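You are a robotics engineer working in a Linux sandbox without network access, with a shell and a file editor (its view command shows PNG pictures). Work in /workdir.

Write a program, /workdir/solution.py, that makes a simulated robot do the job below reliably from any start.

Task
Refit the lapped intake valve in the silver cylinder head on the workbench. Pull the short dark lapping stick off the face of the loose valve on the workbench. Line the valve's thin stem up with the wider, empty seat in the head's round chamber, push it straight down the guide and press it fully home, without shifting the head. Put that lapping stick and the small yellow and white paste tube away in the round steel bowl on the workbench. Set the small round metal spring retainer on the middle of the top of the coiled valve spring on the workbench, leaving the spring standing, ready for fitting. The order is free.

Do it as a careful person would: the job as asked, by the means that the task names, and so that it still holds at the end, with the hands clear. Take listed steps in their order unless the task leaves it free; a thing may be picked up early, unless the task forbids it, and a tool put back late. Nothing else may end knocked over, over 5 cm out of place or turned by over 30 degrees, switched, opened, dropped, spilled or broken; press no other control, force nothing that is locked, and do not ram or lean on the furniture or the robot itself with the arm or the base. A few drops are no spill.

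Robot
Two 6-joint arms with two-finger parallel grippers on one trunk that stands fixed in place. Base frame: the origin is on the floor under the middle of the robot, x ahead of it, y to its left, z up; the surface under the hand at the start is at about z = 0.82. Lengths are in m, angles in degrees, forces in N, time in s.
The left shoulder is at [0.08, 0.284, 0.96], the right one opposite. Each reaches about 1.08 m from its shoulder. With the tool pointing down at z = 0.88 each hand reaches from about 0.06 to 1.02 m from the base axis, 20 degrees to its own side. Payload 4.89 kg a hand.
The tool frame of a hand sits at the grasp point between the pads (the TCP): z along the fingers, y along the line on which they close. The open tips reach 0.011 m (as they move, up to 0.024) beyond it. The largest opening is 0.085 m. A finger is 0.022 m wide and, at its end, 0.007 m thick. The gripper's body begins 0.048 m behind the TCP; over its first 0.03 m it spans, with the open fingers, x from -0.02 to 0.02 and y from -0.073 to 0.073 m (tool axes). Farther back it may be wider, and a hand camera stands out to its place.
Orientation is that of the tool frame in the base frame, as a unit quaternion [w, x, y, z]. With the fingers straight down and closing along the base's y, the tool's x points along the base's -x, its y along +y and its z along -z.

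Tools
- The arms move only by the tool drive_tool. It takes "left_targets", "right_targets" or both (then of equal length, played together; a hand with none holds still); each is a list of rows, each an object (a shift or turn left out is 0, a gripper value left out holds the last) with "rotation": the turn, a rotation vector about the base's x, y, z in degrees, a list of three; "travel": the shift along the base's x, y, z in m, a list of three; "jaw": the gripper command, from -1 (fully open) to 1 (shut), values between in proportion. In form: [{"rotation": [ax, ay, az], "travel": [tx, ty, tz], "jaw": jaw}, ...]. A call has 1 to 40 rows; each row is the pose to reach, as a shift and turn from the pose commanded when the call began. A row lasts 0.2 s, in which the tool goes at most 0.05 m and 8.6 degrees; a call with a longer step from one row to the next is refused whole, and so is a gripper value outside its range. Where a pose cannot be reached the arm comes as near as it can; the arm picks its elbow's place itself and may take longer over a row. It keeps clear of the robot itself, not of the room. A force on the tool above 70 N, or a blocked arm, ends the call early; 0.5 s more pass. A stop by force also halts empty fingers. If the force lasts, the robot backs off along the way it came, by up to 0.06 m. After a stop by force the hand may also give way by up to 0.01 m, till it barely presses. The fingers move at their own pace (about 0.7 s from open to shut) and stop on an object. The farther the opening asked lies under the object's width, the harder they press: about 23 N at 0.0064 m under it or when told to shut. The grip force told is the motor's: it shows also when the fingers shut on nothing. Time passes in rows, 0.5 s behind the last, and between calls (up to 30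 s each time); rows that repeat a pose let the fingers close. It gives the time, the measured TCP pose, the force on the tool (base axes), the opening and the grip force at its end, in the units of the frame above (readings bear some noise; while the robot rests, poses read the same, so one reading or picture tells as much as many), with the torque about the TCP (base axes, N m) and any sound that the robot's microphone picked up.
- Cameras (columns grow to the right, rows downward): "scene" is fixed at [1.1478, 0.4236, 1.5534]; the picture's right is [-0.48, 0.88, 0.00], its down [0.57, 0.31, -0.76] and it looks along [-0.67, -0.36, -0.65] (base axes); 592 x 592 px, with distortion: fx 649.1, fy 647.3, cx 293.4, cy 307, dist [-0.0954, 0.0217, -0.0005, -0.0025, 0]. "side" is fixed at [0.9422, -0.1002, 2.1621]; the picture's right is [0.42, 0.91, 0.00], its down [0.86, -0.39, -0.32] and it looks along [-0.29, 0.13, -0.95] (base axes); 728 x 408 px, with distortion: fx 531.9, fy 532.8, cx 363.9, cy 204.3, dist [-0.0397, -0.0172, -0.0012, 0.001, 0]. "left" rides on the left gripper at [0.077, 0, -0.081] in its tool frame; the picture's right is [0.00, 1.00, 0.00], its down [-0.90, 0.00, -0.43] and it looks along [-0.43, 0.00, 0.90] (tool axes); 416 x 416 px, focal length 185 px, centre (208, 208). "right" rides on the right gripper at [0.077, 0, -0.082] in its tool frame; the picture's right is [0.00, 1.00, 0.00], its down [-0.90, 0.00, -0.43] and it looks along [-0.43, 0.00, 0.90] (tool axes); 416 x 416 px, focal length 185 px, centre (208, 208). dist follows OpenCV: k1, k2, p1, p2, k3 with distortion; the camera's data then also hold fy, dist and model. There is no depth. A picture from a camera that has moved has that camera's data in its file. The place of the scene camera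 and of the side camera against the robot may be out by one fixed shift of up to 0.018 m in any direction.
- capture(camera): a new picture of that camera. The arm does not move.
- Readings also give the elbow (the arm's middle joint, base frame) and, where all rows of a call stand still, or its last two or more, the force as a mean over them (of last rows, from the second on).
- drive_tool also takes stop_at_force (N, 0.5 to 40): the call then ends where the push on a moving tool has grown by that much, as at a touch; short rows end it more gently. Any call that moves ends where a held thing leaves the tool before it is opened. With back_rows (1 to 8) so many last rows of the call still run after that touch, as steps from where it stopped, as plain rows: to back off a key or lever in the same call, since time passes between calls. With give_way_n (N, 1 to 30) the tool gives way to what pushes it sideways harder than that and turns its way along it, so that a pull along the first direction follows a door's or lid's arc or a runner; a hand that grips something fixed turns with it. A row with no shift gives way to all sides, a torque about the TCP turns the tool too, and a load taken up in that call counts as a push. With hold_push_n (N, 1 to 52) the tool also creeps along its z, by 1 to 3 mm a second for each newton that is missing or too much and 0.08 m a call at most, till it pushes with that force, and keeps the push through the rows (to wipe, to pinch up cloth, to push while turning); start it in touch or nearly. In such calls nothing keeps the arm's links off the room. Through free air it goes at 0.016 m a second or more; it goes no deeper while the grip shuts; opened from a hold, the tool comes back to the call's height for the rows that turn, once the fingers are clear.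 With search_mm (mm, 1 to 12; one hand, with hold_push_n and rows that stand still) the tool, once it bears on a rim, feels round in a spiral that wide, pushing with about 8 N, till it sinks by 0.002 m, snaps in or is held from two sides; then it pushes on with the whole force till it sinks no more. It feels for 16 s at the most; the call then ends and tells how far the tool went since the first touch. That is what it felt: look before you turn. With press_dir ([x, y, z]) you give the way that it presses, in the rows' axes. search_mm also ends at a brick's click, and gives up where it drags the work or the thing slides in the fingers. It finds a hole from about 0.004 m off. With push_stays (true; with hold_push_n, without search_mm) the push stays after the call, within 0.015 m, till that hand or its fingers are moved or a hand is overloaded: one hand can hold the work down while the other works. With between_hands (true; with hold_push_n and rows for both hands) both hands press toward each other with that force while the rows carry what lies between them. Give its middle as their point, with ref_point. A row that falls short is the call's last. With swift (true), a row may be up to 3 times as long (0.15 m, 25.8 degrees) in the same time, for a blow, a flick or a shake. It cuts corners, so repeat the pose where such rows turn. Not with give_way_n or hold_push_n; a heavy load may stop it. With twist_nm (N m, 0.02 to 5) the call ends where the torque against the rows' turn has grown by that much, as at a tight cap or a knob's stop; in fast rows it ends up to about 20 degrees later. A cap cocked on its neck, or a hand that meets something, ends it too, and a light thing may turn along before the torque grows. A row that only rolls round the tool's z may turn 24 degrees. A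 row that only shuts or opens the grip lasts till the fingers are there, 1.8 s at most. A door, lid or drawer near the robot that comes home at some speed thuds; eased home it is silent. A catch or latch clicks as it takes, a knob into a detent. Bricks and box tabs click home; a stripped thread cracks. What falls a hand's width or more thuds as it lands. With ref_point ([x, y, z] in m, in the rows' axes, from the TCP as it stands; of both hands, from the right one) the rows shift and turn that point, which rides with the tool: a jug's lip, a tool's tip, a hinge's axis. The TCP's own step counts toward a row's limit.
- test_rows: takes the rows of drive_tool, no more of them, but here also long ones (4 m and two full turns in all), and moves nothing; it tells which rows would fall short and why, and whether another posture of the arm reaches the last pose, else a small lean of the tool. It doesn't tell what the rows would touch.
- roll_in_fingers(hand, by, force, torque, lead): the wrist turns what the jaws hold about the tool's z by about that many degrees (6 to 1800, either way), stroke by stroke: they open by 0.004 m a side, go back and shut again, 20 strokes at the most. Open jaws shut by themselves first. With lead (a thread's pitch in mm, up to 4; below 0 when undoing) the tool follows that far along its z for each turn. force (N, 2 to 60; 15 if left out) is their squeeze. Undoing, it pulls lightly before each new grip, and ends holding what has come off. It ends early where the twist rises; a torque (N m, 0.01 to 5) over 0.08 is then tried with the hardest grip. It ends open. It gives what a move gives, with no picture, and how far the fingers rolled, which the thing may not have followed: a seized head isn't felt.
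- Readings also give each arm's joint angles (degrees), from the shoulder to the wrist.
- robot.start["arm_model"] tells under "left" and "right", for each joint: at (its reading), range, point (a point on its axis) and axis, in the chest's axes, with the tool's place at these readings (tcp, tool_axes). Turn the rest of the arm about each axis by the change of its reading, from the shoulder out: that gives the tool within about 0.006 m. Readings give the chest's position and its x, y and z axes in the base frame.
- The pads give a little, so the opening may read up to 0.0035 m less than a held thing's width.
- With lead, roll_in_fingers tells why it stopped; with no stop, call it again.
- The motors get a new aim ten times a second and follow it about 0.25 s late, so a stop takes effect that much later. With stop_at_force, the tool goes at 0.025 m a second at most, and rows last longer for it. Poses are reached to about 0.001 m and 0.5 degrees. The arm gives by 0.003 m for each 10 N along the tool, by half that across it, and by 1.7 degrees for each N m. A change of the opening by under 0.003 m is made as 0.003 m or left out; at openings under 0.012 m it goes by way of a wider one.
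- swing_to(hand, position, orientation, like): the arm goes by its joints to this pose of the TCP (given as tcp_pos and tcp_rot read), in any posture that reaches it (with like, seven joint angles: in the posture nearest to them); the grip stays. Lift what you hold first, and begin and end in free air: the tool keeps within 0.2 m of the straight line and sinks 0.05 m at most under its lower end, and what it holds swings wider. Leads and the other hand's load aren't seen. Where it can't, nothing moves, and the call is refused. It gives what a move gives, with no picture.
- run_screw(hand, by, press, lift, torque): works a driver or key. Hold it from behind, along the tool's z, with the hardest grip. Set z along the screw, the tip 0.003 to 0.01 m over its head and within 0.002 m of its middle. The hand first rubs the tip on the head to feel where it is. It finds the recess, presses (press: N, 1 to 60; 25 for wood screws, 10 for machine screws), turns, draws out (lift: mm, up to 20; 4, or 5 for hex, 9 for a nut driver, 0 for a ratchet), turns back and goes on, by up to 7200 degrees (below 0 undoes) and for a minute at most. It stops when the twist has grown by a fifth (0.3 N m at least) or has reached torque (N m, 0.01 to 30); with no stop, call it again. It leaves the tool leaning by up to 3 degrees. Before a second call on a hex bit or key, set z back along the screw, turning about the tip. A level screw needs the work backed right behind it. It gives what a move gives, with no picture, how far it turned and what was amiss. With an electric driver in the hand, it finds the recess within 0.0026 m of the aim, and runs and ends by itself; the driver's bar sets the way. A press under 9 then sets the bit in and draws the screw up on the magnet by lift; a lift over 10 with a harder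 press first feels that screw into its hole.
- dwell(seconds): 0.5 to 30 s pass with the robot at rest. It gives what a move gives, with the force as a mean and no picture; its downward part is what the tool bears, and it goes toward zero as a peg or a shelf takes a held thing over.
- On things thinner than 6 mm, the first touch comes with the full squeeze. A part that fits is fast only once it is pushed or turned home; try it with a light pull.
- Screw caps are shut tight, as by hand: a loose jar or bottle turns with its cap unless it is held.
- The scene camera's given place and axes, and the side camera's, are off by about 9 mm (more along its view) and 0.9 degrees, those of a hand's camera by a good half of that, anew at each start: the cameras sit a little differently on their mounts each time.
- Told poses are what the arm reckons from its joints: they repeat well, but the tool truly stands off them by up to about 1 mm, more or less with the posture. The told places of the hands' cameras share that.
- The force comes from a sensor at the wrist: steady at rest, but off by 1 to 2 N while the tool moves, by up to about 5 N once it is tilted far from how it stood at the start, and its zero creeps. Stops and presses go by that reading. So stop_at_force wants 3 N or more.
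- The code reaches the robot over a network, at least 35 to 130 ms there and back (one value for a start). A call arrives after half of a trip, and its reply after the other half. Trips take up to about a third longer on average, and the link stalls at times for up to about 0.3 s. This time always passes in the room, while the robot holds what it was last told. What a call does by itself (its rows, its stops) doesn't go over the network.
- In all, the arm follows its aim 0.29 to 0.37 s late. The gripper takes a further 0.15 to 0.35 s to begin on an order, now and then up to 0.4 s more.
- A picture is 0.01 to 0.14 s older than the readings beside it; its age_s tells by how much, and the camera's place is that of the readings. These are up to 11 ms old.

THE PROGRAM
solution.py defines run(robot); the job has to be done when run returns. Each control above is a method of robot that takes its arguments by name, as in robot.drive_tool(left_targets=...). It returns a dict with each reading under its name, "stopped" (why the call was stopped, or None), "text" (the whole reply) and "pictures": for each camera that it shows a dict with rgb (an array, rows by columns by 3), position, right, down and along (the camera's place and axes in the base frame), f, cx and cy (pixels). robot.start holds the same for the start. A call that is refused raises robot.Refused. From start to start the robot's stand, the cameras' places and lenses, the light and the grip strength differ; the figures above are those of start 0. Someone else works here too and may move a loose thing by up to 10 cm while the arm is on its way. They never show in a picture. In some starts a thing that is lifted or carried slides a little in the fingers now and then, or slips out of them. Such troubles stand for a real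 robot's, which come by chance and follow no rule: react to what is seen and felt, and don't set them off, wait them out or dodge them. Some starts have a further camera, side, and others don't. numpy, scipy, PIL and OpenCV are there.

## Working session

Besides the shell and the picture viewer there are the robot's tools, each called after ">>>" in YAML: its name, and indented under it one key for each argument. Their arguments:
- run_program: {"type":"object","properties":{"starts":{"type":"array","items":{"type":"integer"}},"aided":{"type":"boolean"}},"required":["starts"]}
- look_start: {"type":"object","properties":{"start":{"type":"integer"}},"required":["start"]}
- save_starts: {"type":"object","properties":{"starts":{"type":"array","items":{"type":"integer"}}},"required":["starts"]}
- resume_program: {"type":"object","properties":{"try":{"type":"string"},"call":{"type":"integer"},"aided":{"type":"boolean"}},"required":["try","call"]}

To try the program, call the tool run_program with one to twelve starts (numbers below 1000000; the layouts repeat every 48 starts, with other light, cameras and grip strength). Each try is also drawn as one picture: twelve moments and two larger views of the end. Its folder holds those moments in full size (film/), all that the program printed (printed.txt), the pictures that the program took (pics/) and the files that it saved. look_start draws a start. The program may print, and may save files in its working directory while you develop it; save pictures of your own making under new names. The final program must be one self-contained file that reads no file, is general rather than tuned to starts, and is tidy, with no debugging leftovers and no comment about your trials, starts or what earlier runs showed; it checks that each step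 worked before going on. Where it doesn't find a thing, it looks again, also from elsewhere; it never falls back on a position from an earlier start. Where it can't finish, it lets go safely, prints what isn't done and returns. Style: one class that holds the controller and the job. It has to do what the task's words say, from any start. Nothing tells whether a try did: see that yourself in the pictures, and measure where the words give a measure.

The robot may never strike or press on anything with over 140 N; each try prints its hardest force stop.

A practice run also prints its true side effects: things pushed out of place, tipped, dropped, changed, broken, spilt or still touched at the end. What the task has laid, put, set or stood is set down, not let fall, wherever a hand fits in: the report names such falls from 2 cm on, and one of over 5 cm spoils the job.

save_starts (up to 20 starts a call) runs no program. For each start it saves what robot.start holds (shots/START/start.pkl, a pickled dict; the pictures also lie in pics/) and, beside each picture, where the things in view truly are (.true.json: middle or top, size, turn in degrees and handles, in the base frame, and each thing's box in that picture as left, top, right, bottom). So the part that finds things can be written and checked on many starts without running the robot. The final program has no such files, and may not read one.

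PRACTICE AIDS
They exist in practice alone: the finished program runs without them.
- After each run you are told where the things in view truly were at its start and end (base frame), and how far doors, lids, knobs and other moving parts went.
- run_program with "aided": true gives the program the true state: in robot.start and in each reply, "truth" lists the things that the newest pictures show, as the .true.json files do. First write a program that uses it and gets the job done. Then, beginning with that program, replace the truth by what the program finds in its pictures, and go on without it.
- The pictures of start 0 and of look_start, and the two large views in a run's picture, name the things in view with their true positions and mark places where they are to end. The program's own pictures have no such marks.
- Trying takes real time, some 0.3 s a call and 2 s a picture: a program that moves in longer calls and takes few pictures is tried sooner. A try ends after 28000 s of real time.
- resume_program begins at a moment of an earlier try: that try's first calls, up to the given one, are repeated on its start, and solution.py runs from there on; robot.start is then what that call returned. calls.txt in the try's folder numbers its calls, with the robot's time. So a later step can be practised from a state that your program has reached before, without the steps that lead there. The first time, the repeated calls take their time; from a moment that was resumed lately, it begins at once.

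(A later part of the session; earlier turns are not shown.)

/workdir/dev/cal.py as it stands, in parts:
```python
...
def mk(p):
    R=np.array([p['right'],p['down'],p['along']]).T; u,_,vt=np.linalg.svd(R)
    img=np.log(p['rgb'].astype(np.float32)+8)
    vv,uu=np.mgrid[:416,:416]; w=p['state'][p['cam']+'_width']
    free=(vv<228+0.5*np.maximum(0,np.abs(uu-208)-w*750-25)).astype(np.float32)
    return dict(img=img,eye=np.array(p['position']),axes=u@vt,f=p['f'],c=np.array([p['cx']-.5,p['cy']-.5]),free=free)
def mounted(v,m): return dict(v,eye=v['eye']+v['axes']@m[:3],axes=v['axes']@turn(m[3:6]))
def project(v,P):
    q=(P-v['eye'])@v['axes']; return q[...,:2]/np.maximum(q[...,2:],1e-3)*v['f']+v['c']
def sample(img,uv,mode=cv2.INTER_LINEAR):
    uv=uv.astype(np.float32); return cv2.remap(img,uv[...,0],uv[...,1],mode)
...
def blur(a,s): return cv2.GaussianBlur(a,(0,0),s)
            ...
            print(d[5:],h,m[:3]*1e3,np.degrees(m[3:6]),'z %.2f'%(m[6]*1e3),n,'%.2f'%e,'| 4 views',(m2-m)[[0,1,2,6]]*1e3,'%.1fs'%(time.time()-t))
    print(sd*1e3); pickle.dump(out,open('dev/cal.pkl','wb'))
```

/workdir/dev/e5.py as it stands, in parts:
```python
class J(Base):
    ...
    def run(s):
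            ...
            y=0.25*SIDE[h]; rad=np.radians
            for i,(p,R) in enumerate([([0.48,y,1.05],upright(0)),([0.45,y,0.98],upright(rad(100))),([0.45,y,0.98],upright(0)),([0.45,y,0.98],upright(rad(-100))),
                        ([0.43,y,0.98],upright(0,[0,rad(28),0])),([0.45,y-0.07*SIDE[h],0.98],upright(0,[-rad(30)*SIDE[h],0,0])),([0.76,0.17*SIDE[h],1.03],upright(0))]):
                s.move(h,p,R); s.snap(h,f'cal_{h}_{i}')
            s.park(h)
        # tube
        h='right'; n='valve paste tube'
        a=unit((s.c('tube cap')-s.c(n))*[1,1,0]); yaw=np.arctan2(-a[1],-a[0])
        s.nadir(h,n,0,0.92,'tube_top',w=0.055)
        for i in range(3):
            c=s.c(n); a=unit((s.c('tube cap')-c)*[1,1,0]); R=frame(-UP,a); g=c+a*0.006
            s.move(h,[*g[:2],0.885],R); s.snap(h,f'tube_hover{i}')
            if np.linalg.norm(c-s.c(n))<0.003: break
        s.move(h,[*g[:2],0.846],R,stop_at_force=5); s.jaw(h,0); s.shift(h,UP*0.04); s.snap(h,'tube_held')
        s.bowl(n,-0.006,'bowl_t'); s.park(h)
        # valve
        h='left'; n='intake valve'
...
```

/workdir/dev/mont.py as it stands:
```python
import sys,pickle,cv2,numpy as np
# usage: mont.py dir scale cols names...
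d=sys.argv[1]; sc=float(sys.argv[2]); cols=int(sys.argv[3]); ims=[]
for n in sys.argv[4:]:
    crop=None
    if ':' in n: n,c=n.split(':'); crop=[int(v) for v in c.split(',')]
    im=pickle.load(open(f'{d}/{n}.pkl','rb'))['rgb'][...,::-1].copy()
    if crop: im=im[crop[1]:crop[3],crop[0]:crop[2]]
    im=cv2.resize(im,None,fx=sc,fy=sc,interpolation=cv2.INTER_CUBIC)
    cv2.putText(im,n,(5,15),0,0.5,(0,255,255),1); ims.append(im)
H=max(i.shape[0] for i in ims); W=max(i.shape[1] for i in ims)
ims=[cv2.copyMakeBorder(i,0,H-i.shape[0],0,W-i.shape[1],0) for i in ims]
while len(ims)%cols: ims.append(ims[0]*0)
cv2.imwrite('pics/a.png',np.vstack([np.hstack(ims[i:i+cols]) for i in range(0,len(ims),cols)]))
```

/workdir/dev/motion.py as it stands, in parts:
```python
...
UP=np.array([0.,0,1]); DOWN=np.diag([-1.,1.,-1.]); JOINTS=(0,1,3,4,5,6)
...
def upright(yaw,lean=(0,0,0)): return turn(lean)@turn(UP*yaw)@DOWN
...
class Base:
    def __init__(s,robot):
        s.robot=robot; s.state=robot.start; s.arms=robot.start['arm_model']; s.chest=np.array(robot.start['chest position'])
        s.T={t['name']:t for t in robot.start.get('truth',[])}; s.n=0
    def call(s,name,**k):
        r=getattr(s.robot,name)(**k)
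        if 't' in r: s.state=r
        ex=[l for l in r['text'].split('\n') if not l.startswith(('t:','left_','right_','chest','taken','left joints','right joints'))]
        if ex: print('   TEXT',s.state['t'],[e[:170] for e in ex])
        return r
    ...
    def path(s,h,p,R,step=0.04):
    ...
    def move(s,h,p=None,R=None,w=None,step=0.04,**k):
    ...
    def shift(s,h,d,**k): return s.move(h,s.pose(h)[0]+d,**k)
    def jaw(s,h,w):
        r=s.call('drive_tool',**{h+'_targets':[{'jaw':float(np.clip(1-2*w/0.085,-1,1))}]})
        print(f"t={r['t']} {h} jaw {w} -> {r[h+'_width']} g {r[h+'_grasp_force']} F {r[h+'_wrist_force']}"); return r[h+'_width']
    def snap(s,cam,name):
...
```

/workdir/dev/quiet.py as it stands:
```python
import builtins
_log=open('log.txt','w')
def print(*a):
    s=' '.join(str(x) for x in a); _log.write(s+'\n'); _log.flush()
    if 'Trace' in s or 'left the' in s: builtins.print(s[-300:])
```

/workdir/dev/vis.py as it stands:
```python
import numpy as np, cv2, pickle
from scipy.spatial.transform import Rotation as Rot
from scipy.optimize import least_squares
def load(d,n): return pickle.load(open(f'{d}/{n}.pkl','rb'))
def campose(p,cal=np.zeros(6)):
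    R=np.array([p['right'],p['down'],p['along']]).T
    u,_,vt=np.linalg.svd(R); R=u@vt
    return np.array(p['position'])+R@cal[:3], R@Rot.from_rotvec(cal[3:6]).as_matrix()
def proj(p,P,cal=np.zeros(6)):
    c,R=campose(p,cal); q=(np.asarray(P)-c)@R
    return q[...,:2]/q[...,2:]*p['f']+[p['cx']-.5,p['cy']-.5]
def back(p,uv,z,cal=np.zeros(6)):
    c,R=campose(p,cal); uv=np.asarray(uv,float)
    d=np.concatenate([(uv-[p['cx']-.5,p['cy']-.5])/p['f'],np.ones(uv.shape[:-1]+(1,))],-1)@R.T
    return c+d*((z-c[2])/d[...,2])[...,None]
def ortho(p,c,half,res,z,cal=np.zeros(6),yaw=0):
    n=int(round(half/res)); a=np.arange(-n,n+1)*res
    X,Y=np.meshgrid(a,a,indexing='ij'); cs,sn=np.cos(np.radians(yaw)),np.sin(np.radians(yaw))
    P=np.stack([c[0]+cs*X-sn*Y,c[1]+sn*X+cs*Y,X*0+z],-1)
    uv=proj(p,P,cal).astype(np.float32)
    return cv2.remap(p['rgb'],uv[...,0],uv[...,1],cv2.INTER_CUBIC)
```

View /workdir/pics/a.png

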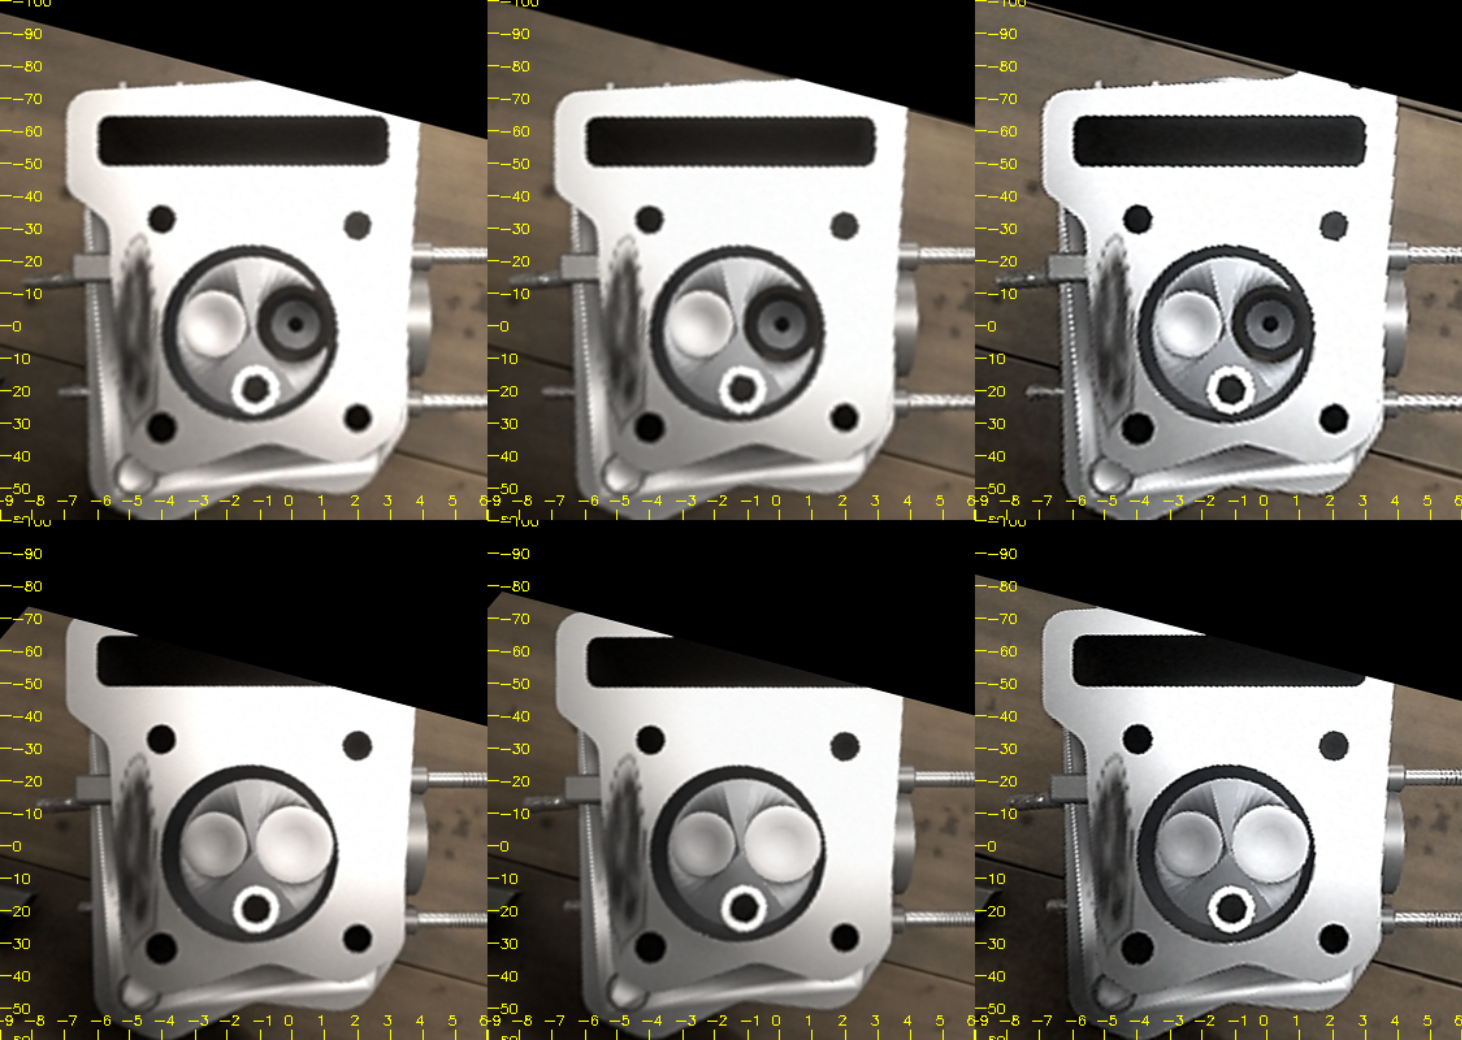

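```bash
cd /workdir && cat > dev/t3.py <<'E'
import sys; sys.path.insert(0,'dev')
from cal import *
def wood(d,h): return np.median(np.concatenate([load(d,f'cal_{h}_{i}')['rgb'][20:200,100:316].reshape(-1,3) for i in range(4)]),0)
for d in sorted(glob.glob('runs/009*')+glob.glob('runs/010*')): print(d,wood(d,'left'),wood(d,'right'))
rows=[]
for d,n,crop in [('runs/010_start4','cal_left_0',(0,90,260,300)),('runs/010_start7','cal_left_0',(0,90,260,300)),('runs/010_start8','valve_top',(80,30,340,240)),('runs/010_start10','vee_near',(80,30,340,240)),('runs/010_start9','spring_top0',(80,30,340,240))]:
    p=load(d,n); I=p['rgb'].astype(np.float32)/wood(d,p['cam']).astype(np.float32); I=blur(I,0.7); L=I.mean(2)
    grey=(I[...,2]-I[...,0])/(L+0.1); bg=cv2.medianBlur(np.uint8(np.clip(L*80,0,255)),31)/80
    dark=np.log((L+.1)/(bg+.1))
    f=lambda a:np.dstack([np.uint8(np.clip(a,0,1)*255)]*3)
    row=np.hstack([x[crop[1]:crop[3],crop[0]:crop[2]] for x in (p['rgb'][...,::-1],f(grey/0.6+0.25),f(dark/1.6+0.5))]); rows.append(row)
cv2.imwrite('pics/a.png',cv2.resize(np.vstack(rows),None,fx=1.45,fy=1.45,interpolation=cv2.INTER_CUBIC))
E
python3 dev/t3.py
```

```text
runs/009_start11 [122. 104.  89.] [106. 105.  94.]
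runs/009_start2 [101.  88.  75.] [104.  90.  74.]
runs/010_start10 [145. 123. 101.] [106.  89.  70.]
runs/010_start3 [108.  95.  80.] [108.  95.  80.]
runs/010_start4 [100.  88.  76.] [101.  86.  70.]
runs/010_start5 [99. 93. 80.] [117. 108.  93.]
runs/010_start6 [108.  95.  79.] [100.  88.  73.]
runs/010_start7 [111. 101.  90.] [109.  97.  83.]
runs/010_start8 [106.  94.  81.] [122. 103.  86.]
runs/010_start9 [139. 125. 107.] [109.  94.  78.]
```

View /workdir/pics/a.png

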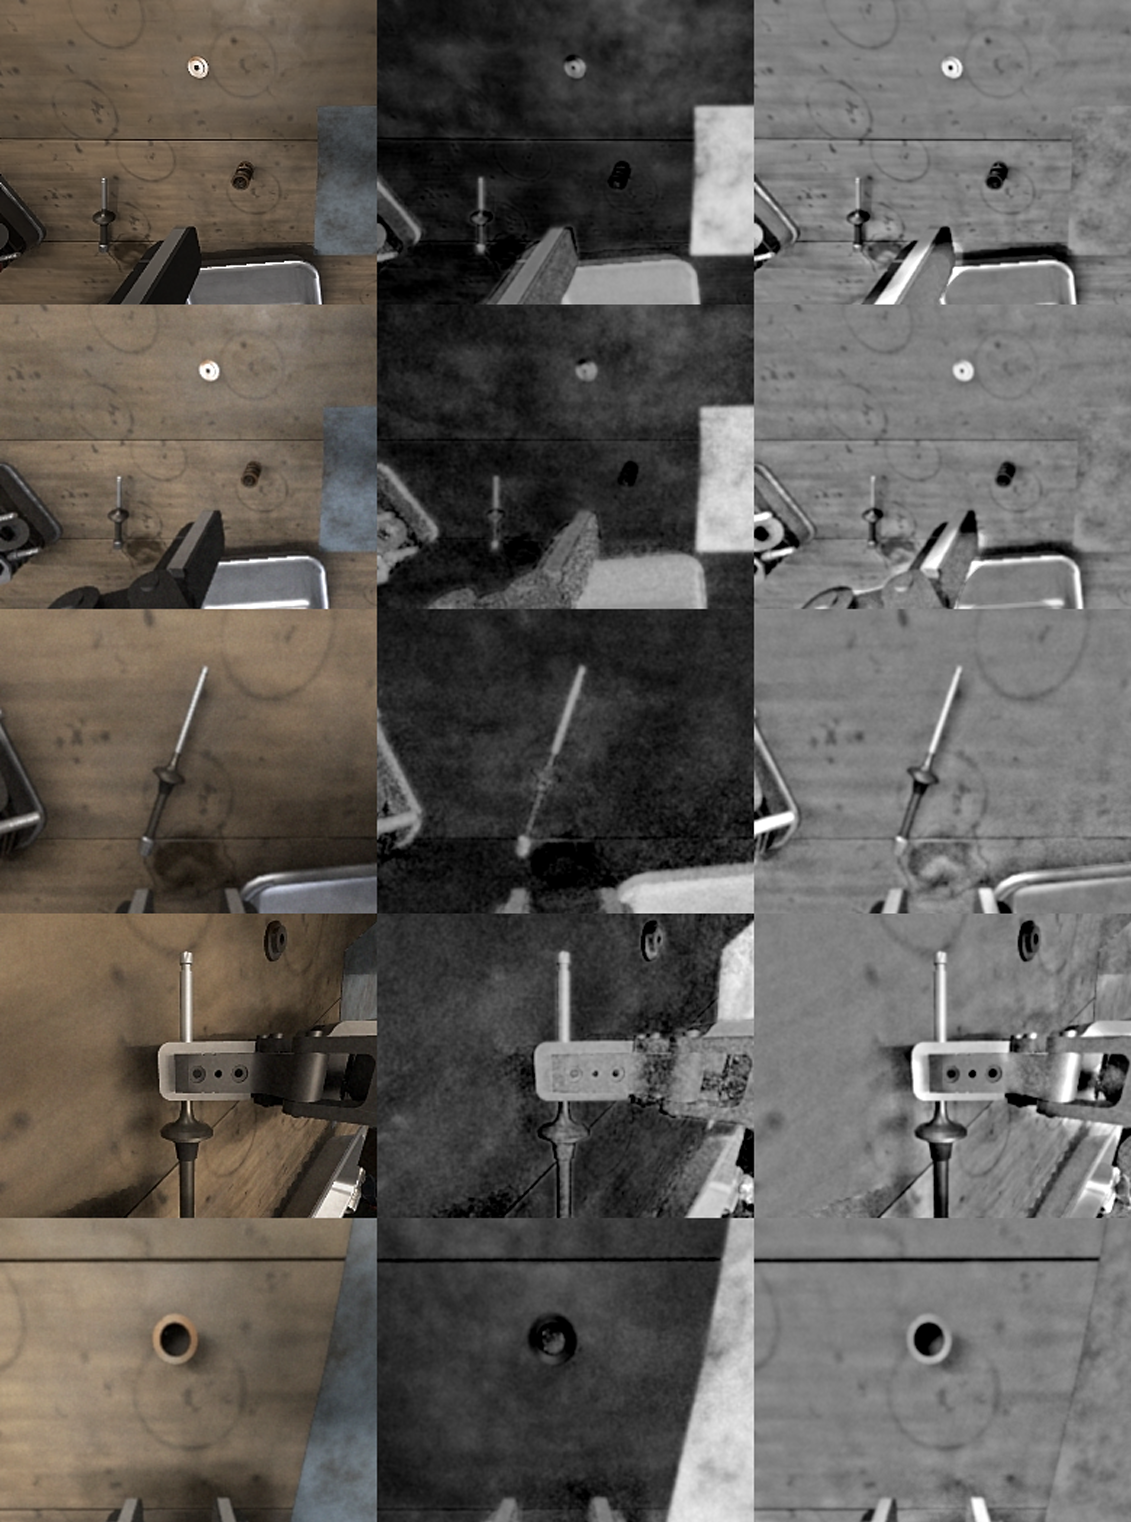

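```bash
cd /workdir && tail -3 runs/010_start9/calls.txt | cut -c1-150; grep -E 'MOVED spring ret' runs/010_start9/log.txt runs/009_start11/printed.txt | cut -c1-200; python3 - <<'E'
import pickle
s=pickle.load(open('shots/0/start.pkl','rb')); print(s['arm_model']['left']['range'])
E
cat > dev/e6.py <<'E'
class J(Base):
    def c(s,n): t=s.T[n]; return np.array(t.get('centre',t.get('top')))
    def run(s):
        h='left'; n='spring retainer'; R=upright(0)
        s.move(h,[0.571+0.077,0.27,0.92],R,w=0.034); s.snap(h,'ret_top'); c=s.c(n); print(s.T[n])
        s.move(h,[c[0]+0.077,c[1],0.9],R,w=0.034); s.snap(h,'ret_top2')
        R=upright(np.radians(-25))
        s.move(h,[*c[:2],0.895],R); s.snap(h,'ret_hover'); s.move(h,[*c[:2],0.85],R,stop_at_force=3); s.snap(h,'ret_low')
E
python3 - <<'E'
import pickle
p=pickle.load(open('/workdir/runs/010_start9/lost.pkl','rb')) if __import__('os').path.exists('/workdir/runs/010_start9/lost.pkl') else None
print(p and p['truth']['spring retainer'])
E
```

```text
145 195.3 s drive_tool
146 198.9 s dwell
147 199.0 s capture
runs/010_start9/log.txt:   MOVED spring retainer [0.43, 0.24, 0.823] -> [0.43, 0.24, 0.884] -90.0 -90.0 0 0
runs/010_start9/log.txt:   MOVED spring retainer [0.43, 0.24, 0.884] -> [0.571, 0.27, 0.823] -90.0 20.0 0 180
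runs/009_start11/printed.txt:   MOVED spring retainer [0.43, 0.19, 0.823] -> [0.43, 0.19, 0.884] -90.0 -90.0 0 0
runs/009_start11/printed.txt:   MOVED spring retainer [0.43, 0.19, 0.884] -> [0.628, 0.271, 0.823] -90.0 -89.0 0 0
[[-170.0, 170.0], [-95.0, 112.0], [0.0, 0.0], [2.0, 164.0], [-66.0, 273.0], [-170.0, 170.0], [-175.0, 175.0]]
{'name': 'spring retainer', 'centre': [0.571, 0.27, 0.823], 'size': [0.019, 0.019, 0.007], 'yaw': 20.0, 'tilt': 180, 'foot_top_z': [0.82, 0.827]}
```

```bash
cd /workdir && cat > dev/e6.py <<'E'
class J(Base):
    def c(s,n): t=s.T[n]; return np.array(t.get('centre',t.get('top')))
    def run(s):
        s.state=s.call('dwell',seconds=0.5)
        h='left'; n='spring retainer'; R=upright(0)
        s.move(h,[0.571+0.077,0.27,0.93],R,w=0.034); s.snap(h,'ret_top'); c=s.c(n); print(s.T[n])
        s.move(h,[c[0]+0.077,c[1],0.9],R,w=0.034); s.snap(h,'ret_top2')
        R=upright(np.radians(-25))
        s.move(h,[*c[:2],0.895],R); s.snap(h,'ret_hover0'); s.move(h,[*c[:2],0.85],R,stop_at_force=3)
        s.move(h,[*c[:2],0.84],R,stop_at_force=3,step=0.001); s.shift(h,UP*0.001); s.jaw(h,0); s.shift(h,UP*0.05); s.snap(h,'ret_held')
        c=s.c('valve spring')
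        s.move(h,[c[0],c[1],0.895],R); s.snap(h,'spring_hover'); c=s.c('valve spring')
        s.move(h,[c[0],c[1],0.886],R); s.move(h,[c[0],c[1],0.872],R,stop_at_force=3,step=0.001); s.shift(h,UP*0.001); s.jaw(h,0.03); s.shift(h,UP*0.025)
        s.move(h,[c[0]+0.077,c[1],0.905],upright(0)); s.snap(h,'spring_done'); s.shift(h,UP*0.1); print(s.T[n])
def run(robot):
    try:
        if 'arm_model' not in robot.start: robot.start['arm_model']=ARM
        J(robot).run()
    except Exception as e:
        import traceback; print(traceback.format_exc())
E
python3 - <<'E'
import pickle
s=pickle.load(open('/workdir/shots/9/start.pkl','rb')); open('/workdir/dev/arm.py','w').write('ARM='+repr(s['arm_model'])+'\n')
E
cat dev/quiet.py dev/arm.py dev/motion.py dev/e6.py > solution.py; sed -i "s/s.chest=np.array(robot.start\['chest position'\])/s.chest=np.array(robot.start.get('chest position',[0,0,0.96]))/" solution.py
```

```text
(no output)
```

>>> resume_program:
  try: "010_start9"
  call: 146
  aided: true

```text
start 9: the program ran to its end; ended at 223 s after 23 calls; force stops 0; side effects: spring retainer tipped; picture: runs/011_start9/film.png
truly, at the start (base frame, m): intake valve middle [0.585, 0.1, 0.835], turned -136.0 degrees; intake valve guide top [0.624, -0.058, 0.834], turned 15.0 degrees; lapping stick middle [0.648, 0.076, 0.829], turned -136.0 degrees; steel wash bowl middle [0.83, 0.06, 0.85], turned -90.0 degrees; valve paste tube middle [0.529, -0.22, 0.829], turned 10.0 degrees; spring retainer middle [0.43, 0.24, 0.823], turned -90.0 degrees; valve spring middle [0.55, 0.28, 0.838], turned -90.0 degrees; cotton rag middle [0.578, 0.476, 0.821], its own corners [[0.47, 0.583, 0.822], [0.471, 0.367, 0.822], [0.689, 0.368, 0.821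], [0.685, 0.588, 0.822]], 98% lying open; steel valve tray middle [0.75, 0.26, 0.842], turned -84.0 degrees; exhaust valve middle [0.63, -0.083, 0.867], turned 15.0 degrees; cylinder head middle [0.615, -0.069, 0.865], turned 15.0 degrees; tube cap middle [0.499, -0.22, 0.83], turned 10.0 degrees; torch middle [0.88, 0.47, 0.842], turned -75.0 degrees
truly, at the end (base frame, m): intake valve middle [0.624, -0.058, 0.867], turned -22.0 degrees; intake valve guide top [0.624, -0.058, 0.834], turned 15.0 degrees; lapping stick middle [0.823, 0.072, 0.831], turned -89.0 degrees; steel wash bowl middle [0.83, 0.06, 0.85], turned -90.0 degrees; valve paste tube middle [0.836, 0.051, 0.833], turned 10.0 degrees; spring retainer middle [0.55, 0.28, 0.858], turned 21.0 degrees; valve spring middle [0.55, 0.28, 0.838], turned -90.0 degrees; steel valve tray middle [0.75, 0.26, 0.842], turned -84.0 degrees; cotton rag middle [0.578, 0.476, 0.821], its own corners [[0.47, 0.583, 0.822], [0.471, 0.367, 0.822], [0.689, 0.368, 0.821], [0.685, 0.588, 0.822]], 98% lying open; bottle cap middle [0.35, -0.7, 1.019], turned -90.0 degrees; tube cap middle [0.807, 0.051, 0.834], turned 10.0 degrees; wire brush middle [0.658, -0.309, 0.828], turned -110.0 degrees; paint brush middle [0.55, -0.58, 0.827], turned -70.0 degrees; torch middle [0.88, 0.47, 0.842], turned -75.0 degrees; labelled petrol bottle middle [0.35, -0.7, 0.921], turned -90.0 degrees; cylinder head middle [0.615, -0.069, 0.865], turned 15.0 degrees
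truly, parts that move: left workbench drawer slides from 0 (shut) to 320 (open) mm: 0 at the start, 0 to 0 on the way, 0 at the end
```

```bash
cd /workdir && tail -12 runs/011_start9/log.txt | cut -c1-200; cp runs/009_start2/ret_top.pkl runs/011_start9/up_top.pkl; cp runs/009_start2/spring_done.pkl runs/011_start9/up_done.pkl; cp runs/009_start2/ret_held.pkl runs/011_start9/up_held.pkl;  cp runs/010_start10/vee_near.pkl runs/011_start9/up_side.pkl; python3 dev/mont.py runs/011_start9 3.5 4 ret_top2:158,70,258,170 ret_hover0:158,150,258,250 ret_held:158,190,258,290 spring_done:158,70,258,170 up_top:158,70,258,170 up_side:220,0,320,100 up_held:158,190,258,290 up_done:158,70,258,170
```

```text
   snap spring_hover
t=214.8 left [0.5504 0.2799 0.886 ] e [ 0.4 -0.1  0. ] F [0.1, 0.7, -0.4] w 0.0192 g 44.7 
   TEXT 217.3 ["stopped in row 10 (left hand): the force on the tool changed by as much as was asked; the commanded pose now lies on the row's line, as far along as the tool got"]
t=217.3 left [0.5509 0.2796 0.8803] e [ 0.9 -0.4  8.3] F [0.1, 0.6, 0.8] w 0.0192 g 45.2 STOP
t=218.2 left [0.5507 0.2795 0.8813] e [-0.2 -0.1  0. ] F [-0.1, 0.4, -0.2] w 0.0192 g 45.1 
t=219.5 left jaw 0.03 -> 0.0305 g 0.1 F [0.4, 0.0, 0.0]
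t=220.4 left [0.5506 0.2798 0.9061] e [-0.1  0.3 -0.2] F [0.2, 0.1, -1.1] w 0.0305 g 0.1 
t=221.8 left [0.6268 0.2795 0.9049] e [-0.2 -0.5 -0.1] F [-0.3, 0.5, 0.0] w 0.0305 g 0.0 
   MOVED spring retainer [0.55, 0.28, 0.874] -> [0.55, 0.28, 0.858] 20.0 21.0 179 165
   snap spring_done
t=223.2 left [0.6269 0.28   1.0048] e [ 0.1  0.5 -0.1] F [-0.4, 0.7, -0.4] w 0.0305 g 0.1 
{'name': 'spring retainer', 'centre': [0.55, 0.28, 0.858], 'size': [0.019, 0.019, 0.007], 'yaw': 21.0, 'tilt': 165, 'foot_top_z': [0.852, 0.865]}
```

View /workdir/pics/a.png

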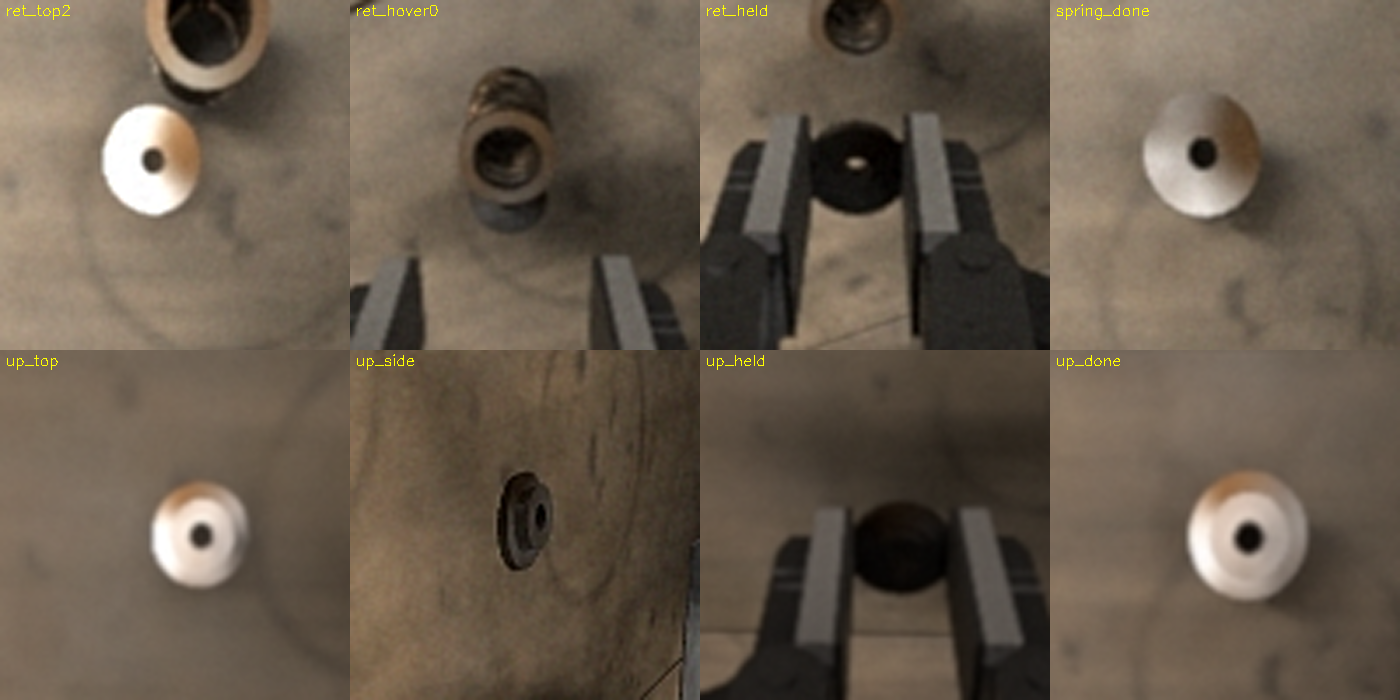

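```bash
cd /workdir && cat > dev/t4.py <<'E'
import sys; sys.path.insert(0,'dev')
from cal import *
C=pickle.load(open('dev/cal.pkl','rb'))
def unit(v): return v/np.linalg.norm(v)
def board(d,n,o,a,lo=-0.075,hi=0.075,hw=0.024):
    p=load(d,n); v=mounted(mk(p),C[d,p['cam']]); u=unit(np.cross(a,o-v['eye'])); res=0.0002
    S,T=np.meshgrid(np.arange(lo,hi,res),np.arange(-hw,hw,res)); P=o+S[...,None]*a+T[...,None]*u
    im=np.uint8(np.clip(sample(p['rgb'],project(v,P),cv2.INTER_CUBIC)[...,::-1]*1.4,0,255)).copy()
    for k in range(-7,8):
        r=int((k*0.01-lo)/res); cv2.line(im,(r,0),(r,10),(0,255,255)); cv2.putText(im,str(k*10),(r-8,22),0,0.35,(0,255,255))
    for k in range(-4,5):
        r=int((k*0.005+hw)/res); cv2.line(im,(0,r),(8,r),(0,255,255))
    return im
ims=[]
for d in ['runs/010_start10','runs/010_start8']:
    col=[]
    for n in ['valve_top','vee_near','pulled']:
        T=load(d,n if n!='pulled' else 'vee_near')['truth']; v=np.array(T['intake valve']['centre']); a=unit(v-T['lapping stick']['centre'])
        col.append(board(d,n,v-a*0.034,a))
    T=load(d,'tube_top')['truth']; c=np.array(T['valve paste tube']['centre']); col.append(board(d,'tube_top',c,np.array([-1.,0,0])))
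    ims.append(np.vstack(col))
cv2.imwrite('pics/a.png',np.hstack(ims)); print(load('runs/010_start3','lost')['truth']['valve paste tube'],T['valve paste tube'])
E
python3 dev/t4.py; ls runs/010_start3 runs/010_start5 | grep lost
```

```text
{'name': 'valve paste tube', 'centre': [0.627, 0.044, 0.823], 'size': [0.019, 0.039, 0.062], 'yaw': 66.0, 'tilt': 72, 'foot_top_z': [0.804, 0.841]} {'name': 'valve paste tube', 'centre': [0.529, -0.27, 0.829], 'size': [0.019, 0.039, 0.062], 'yaw': 10.0, 'tilt': 87, 'foot_top_z': [0.818, 0.84]}
lost.pkl
lost.pkl
```

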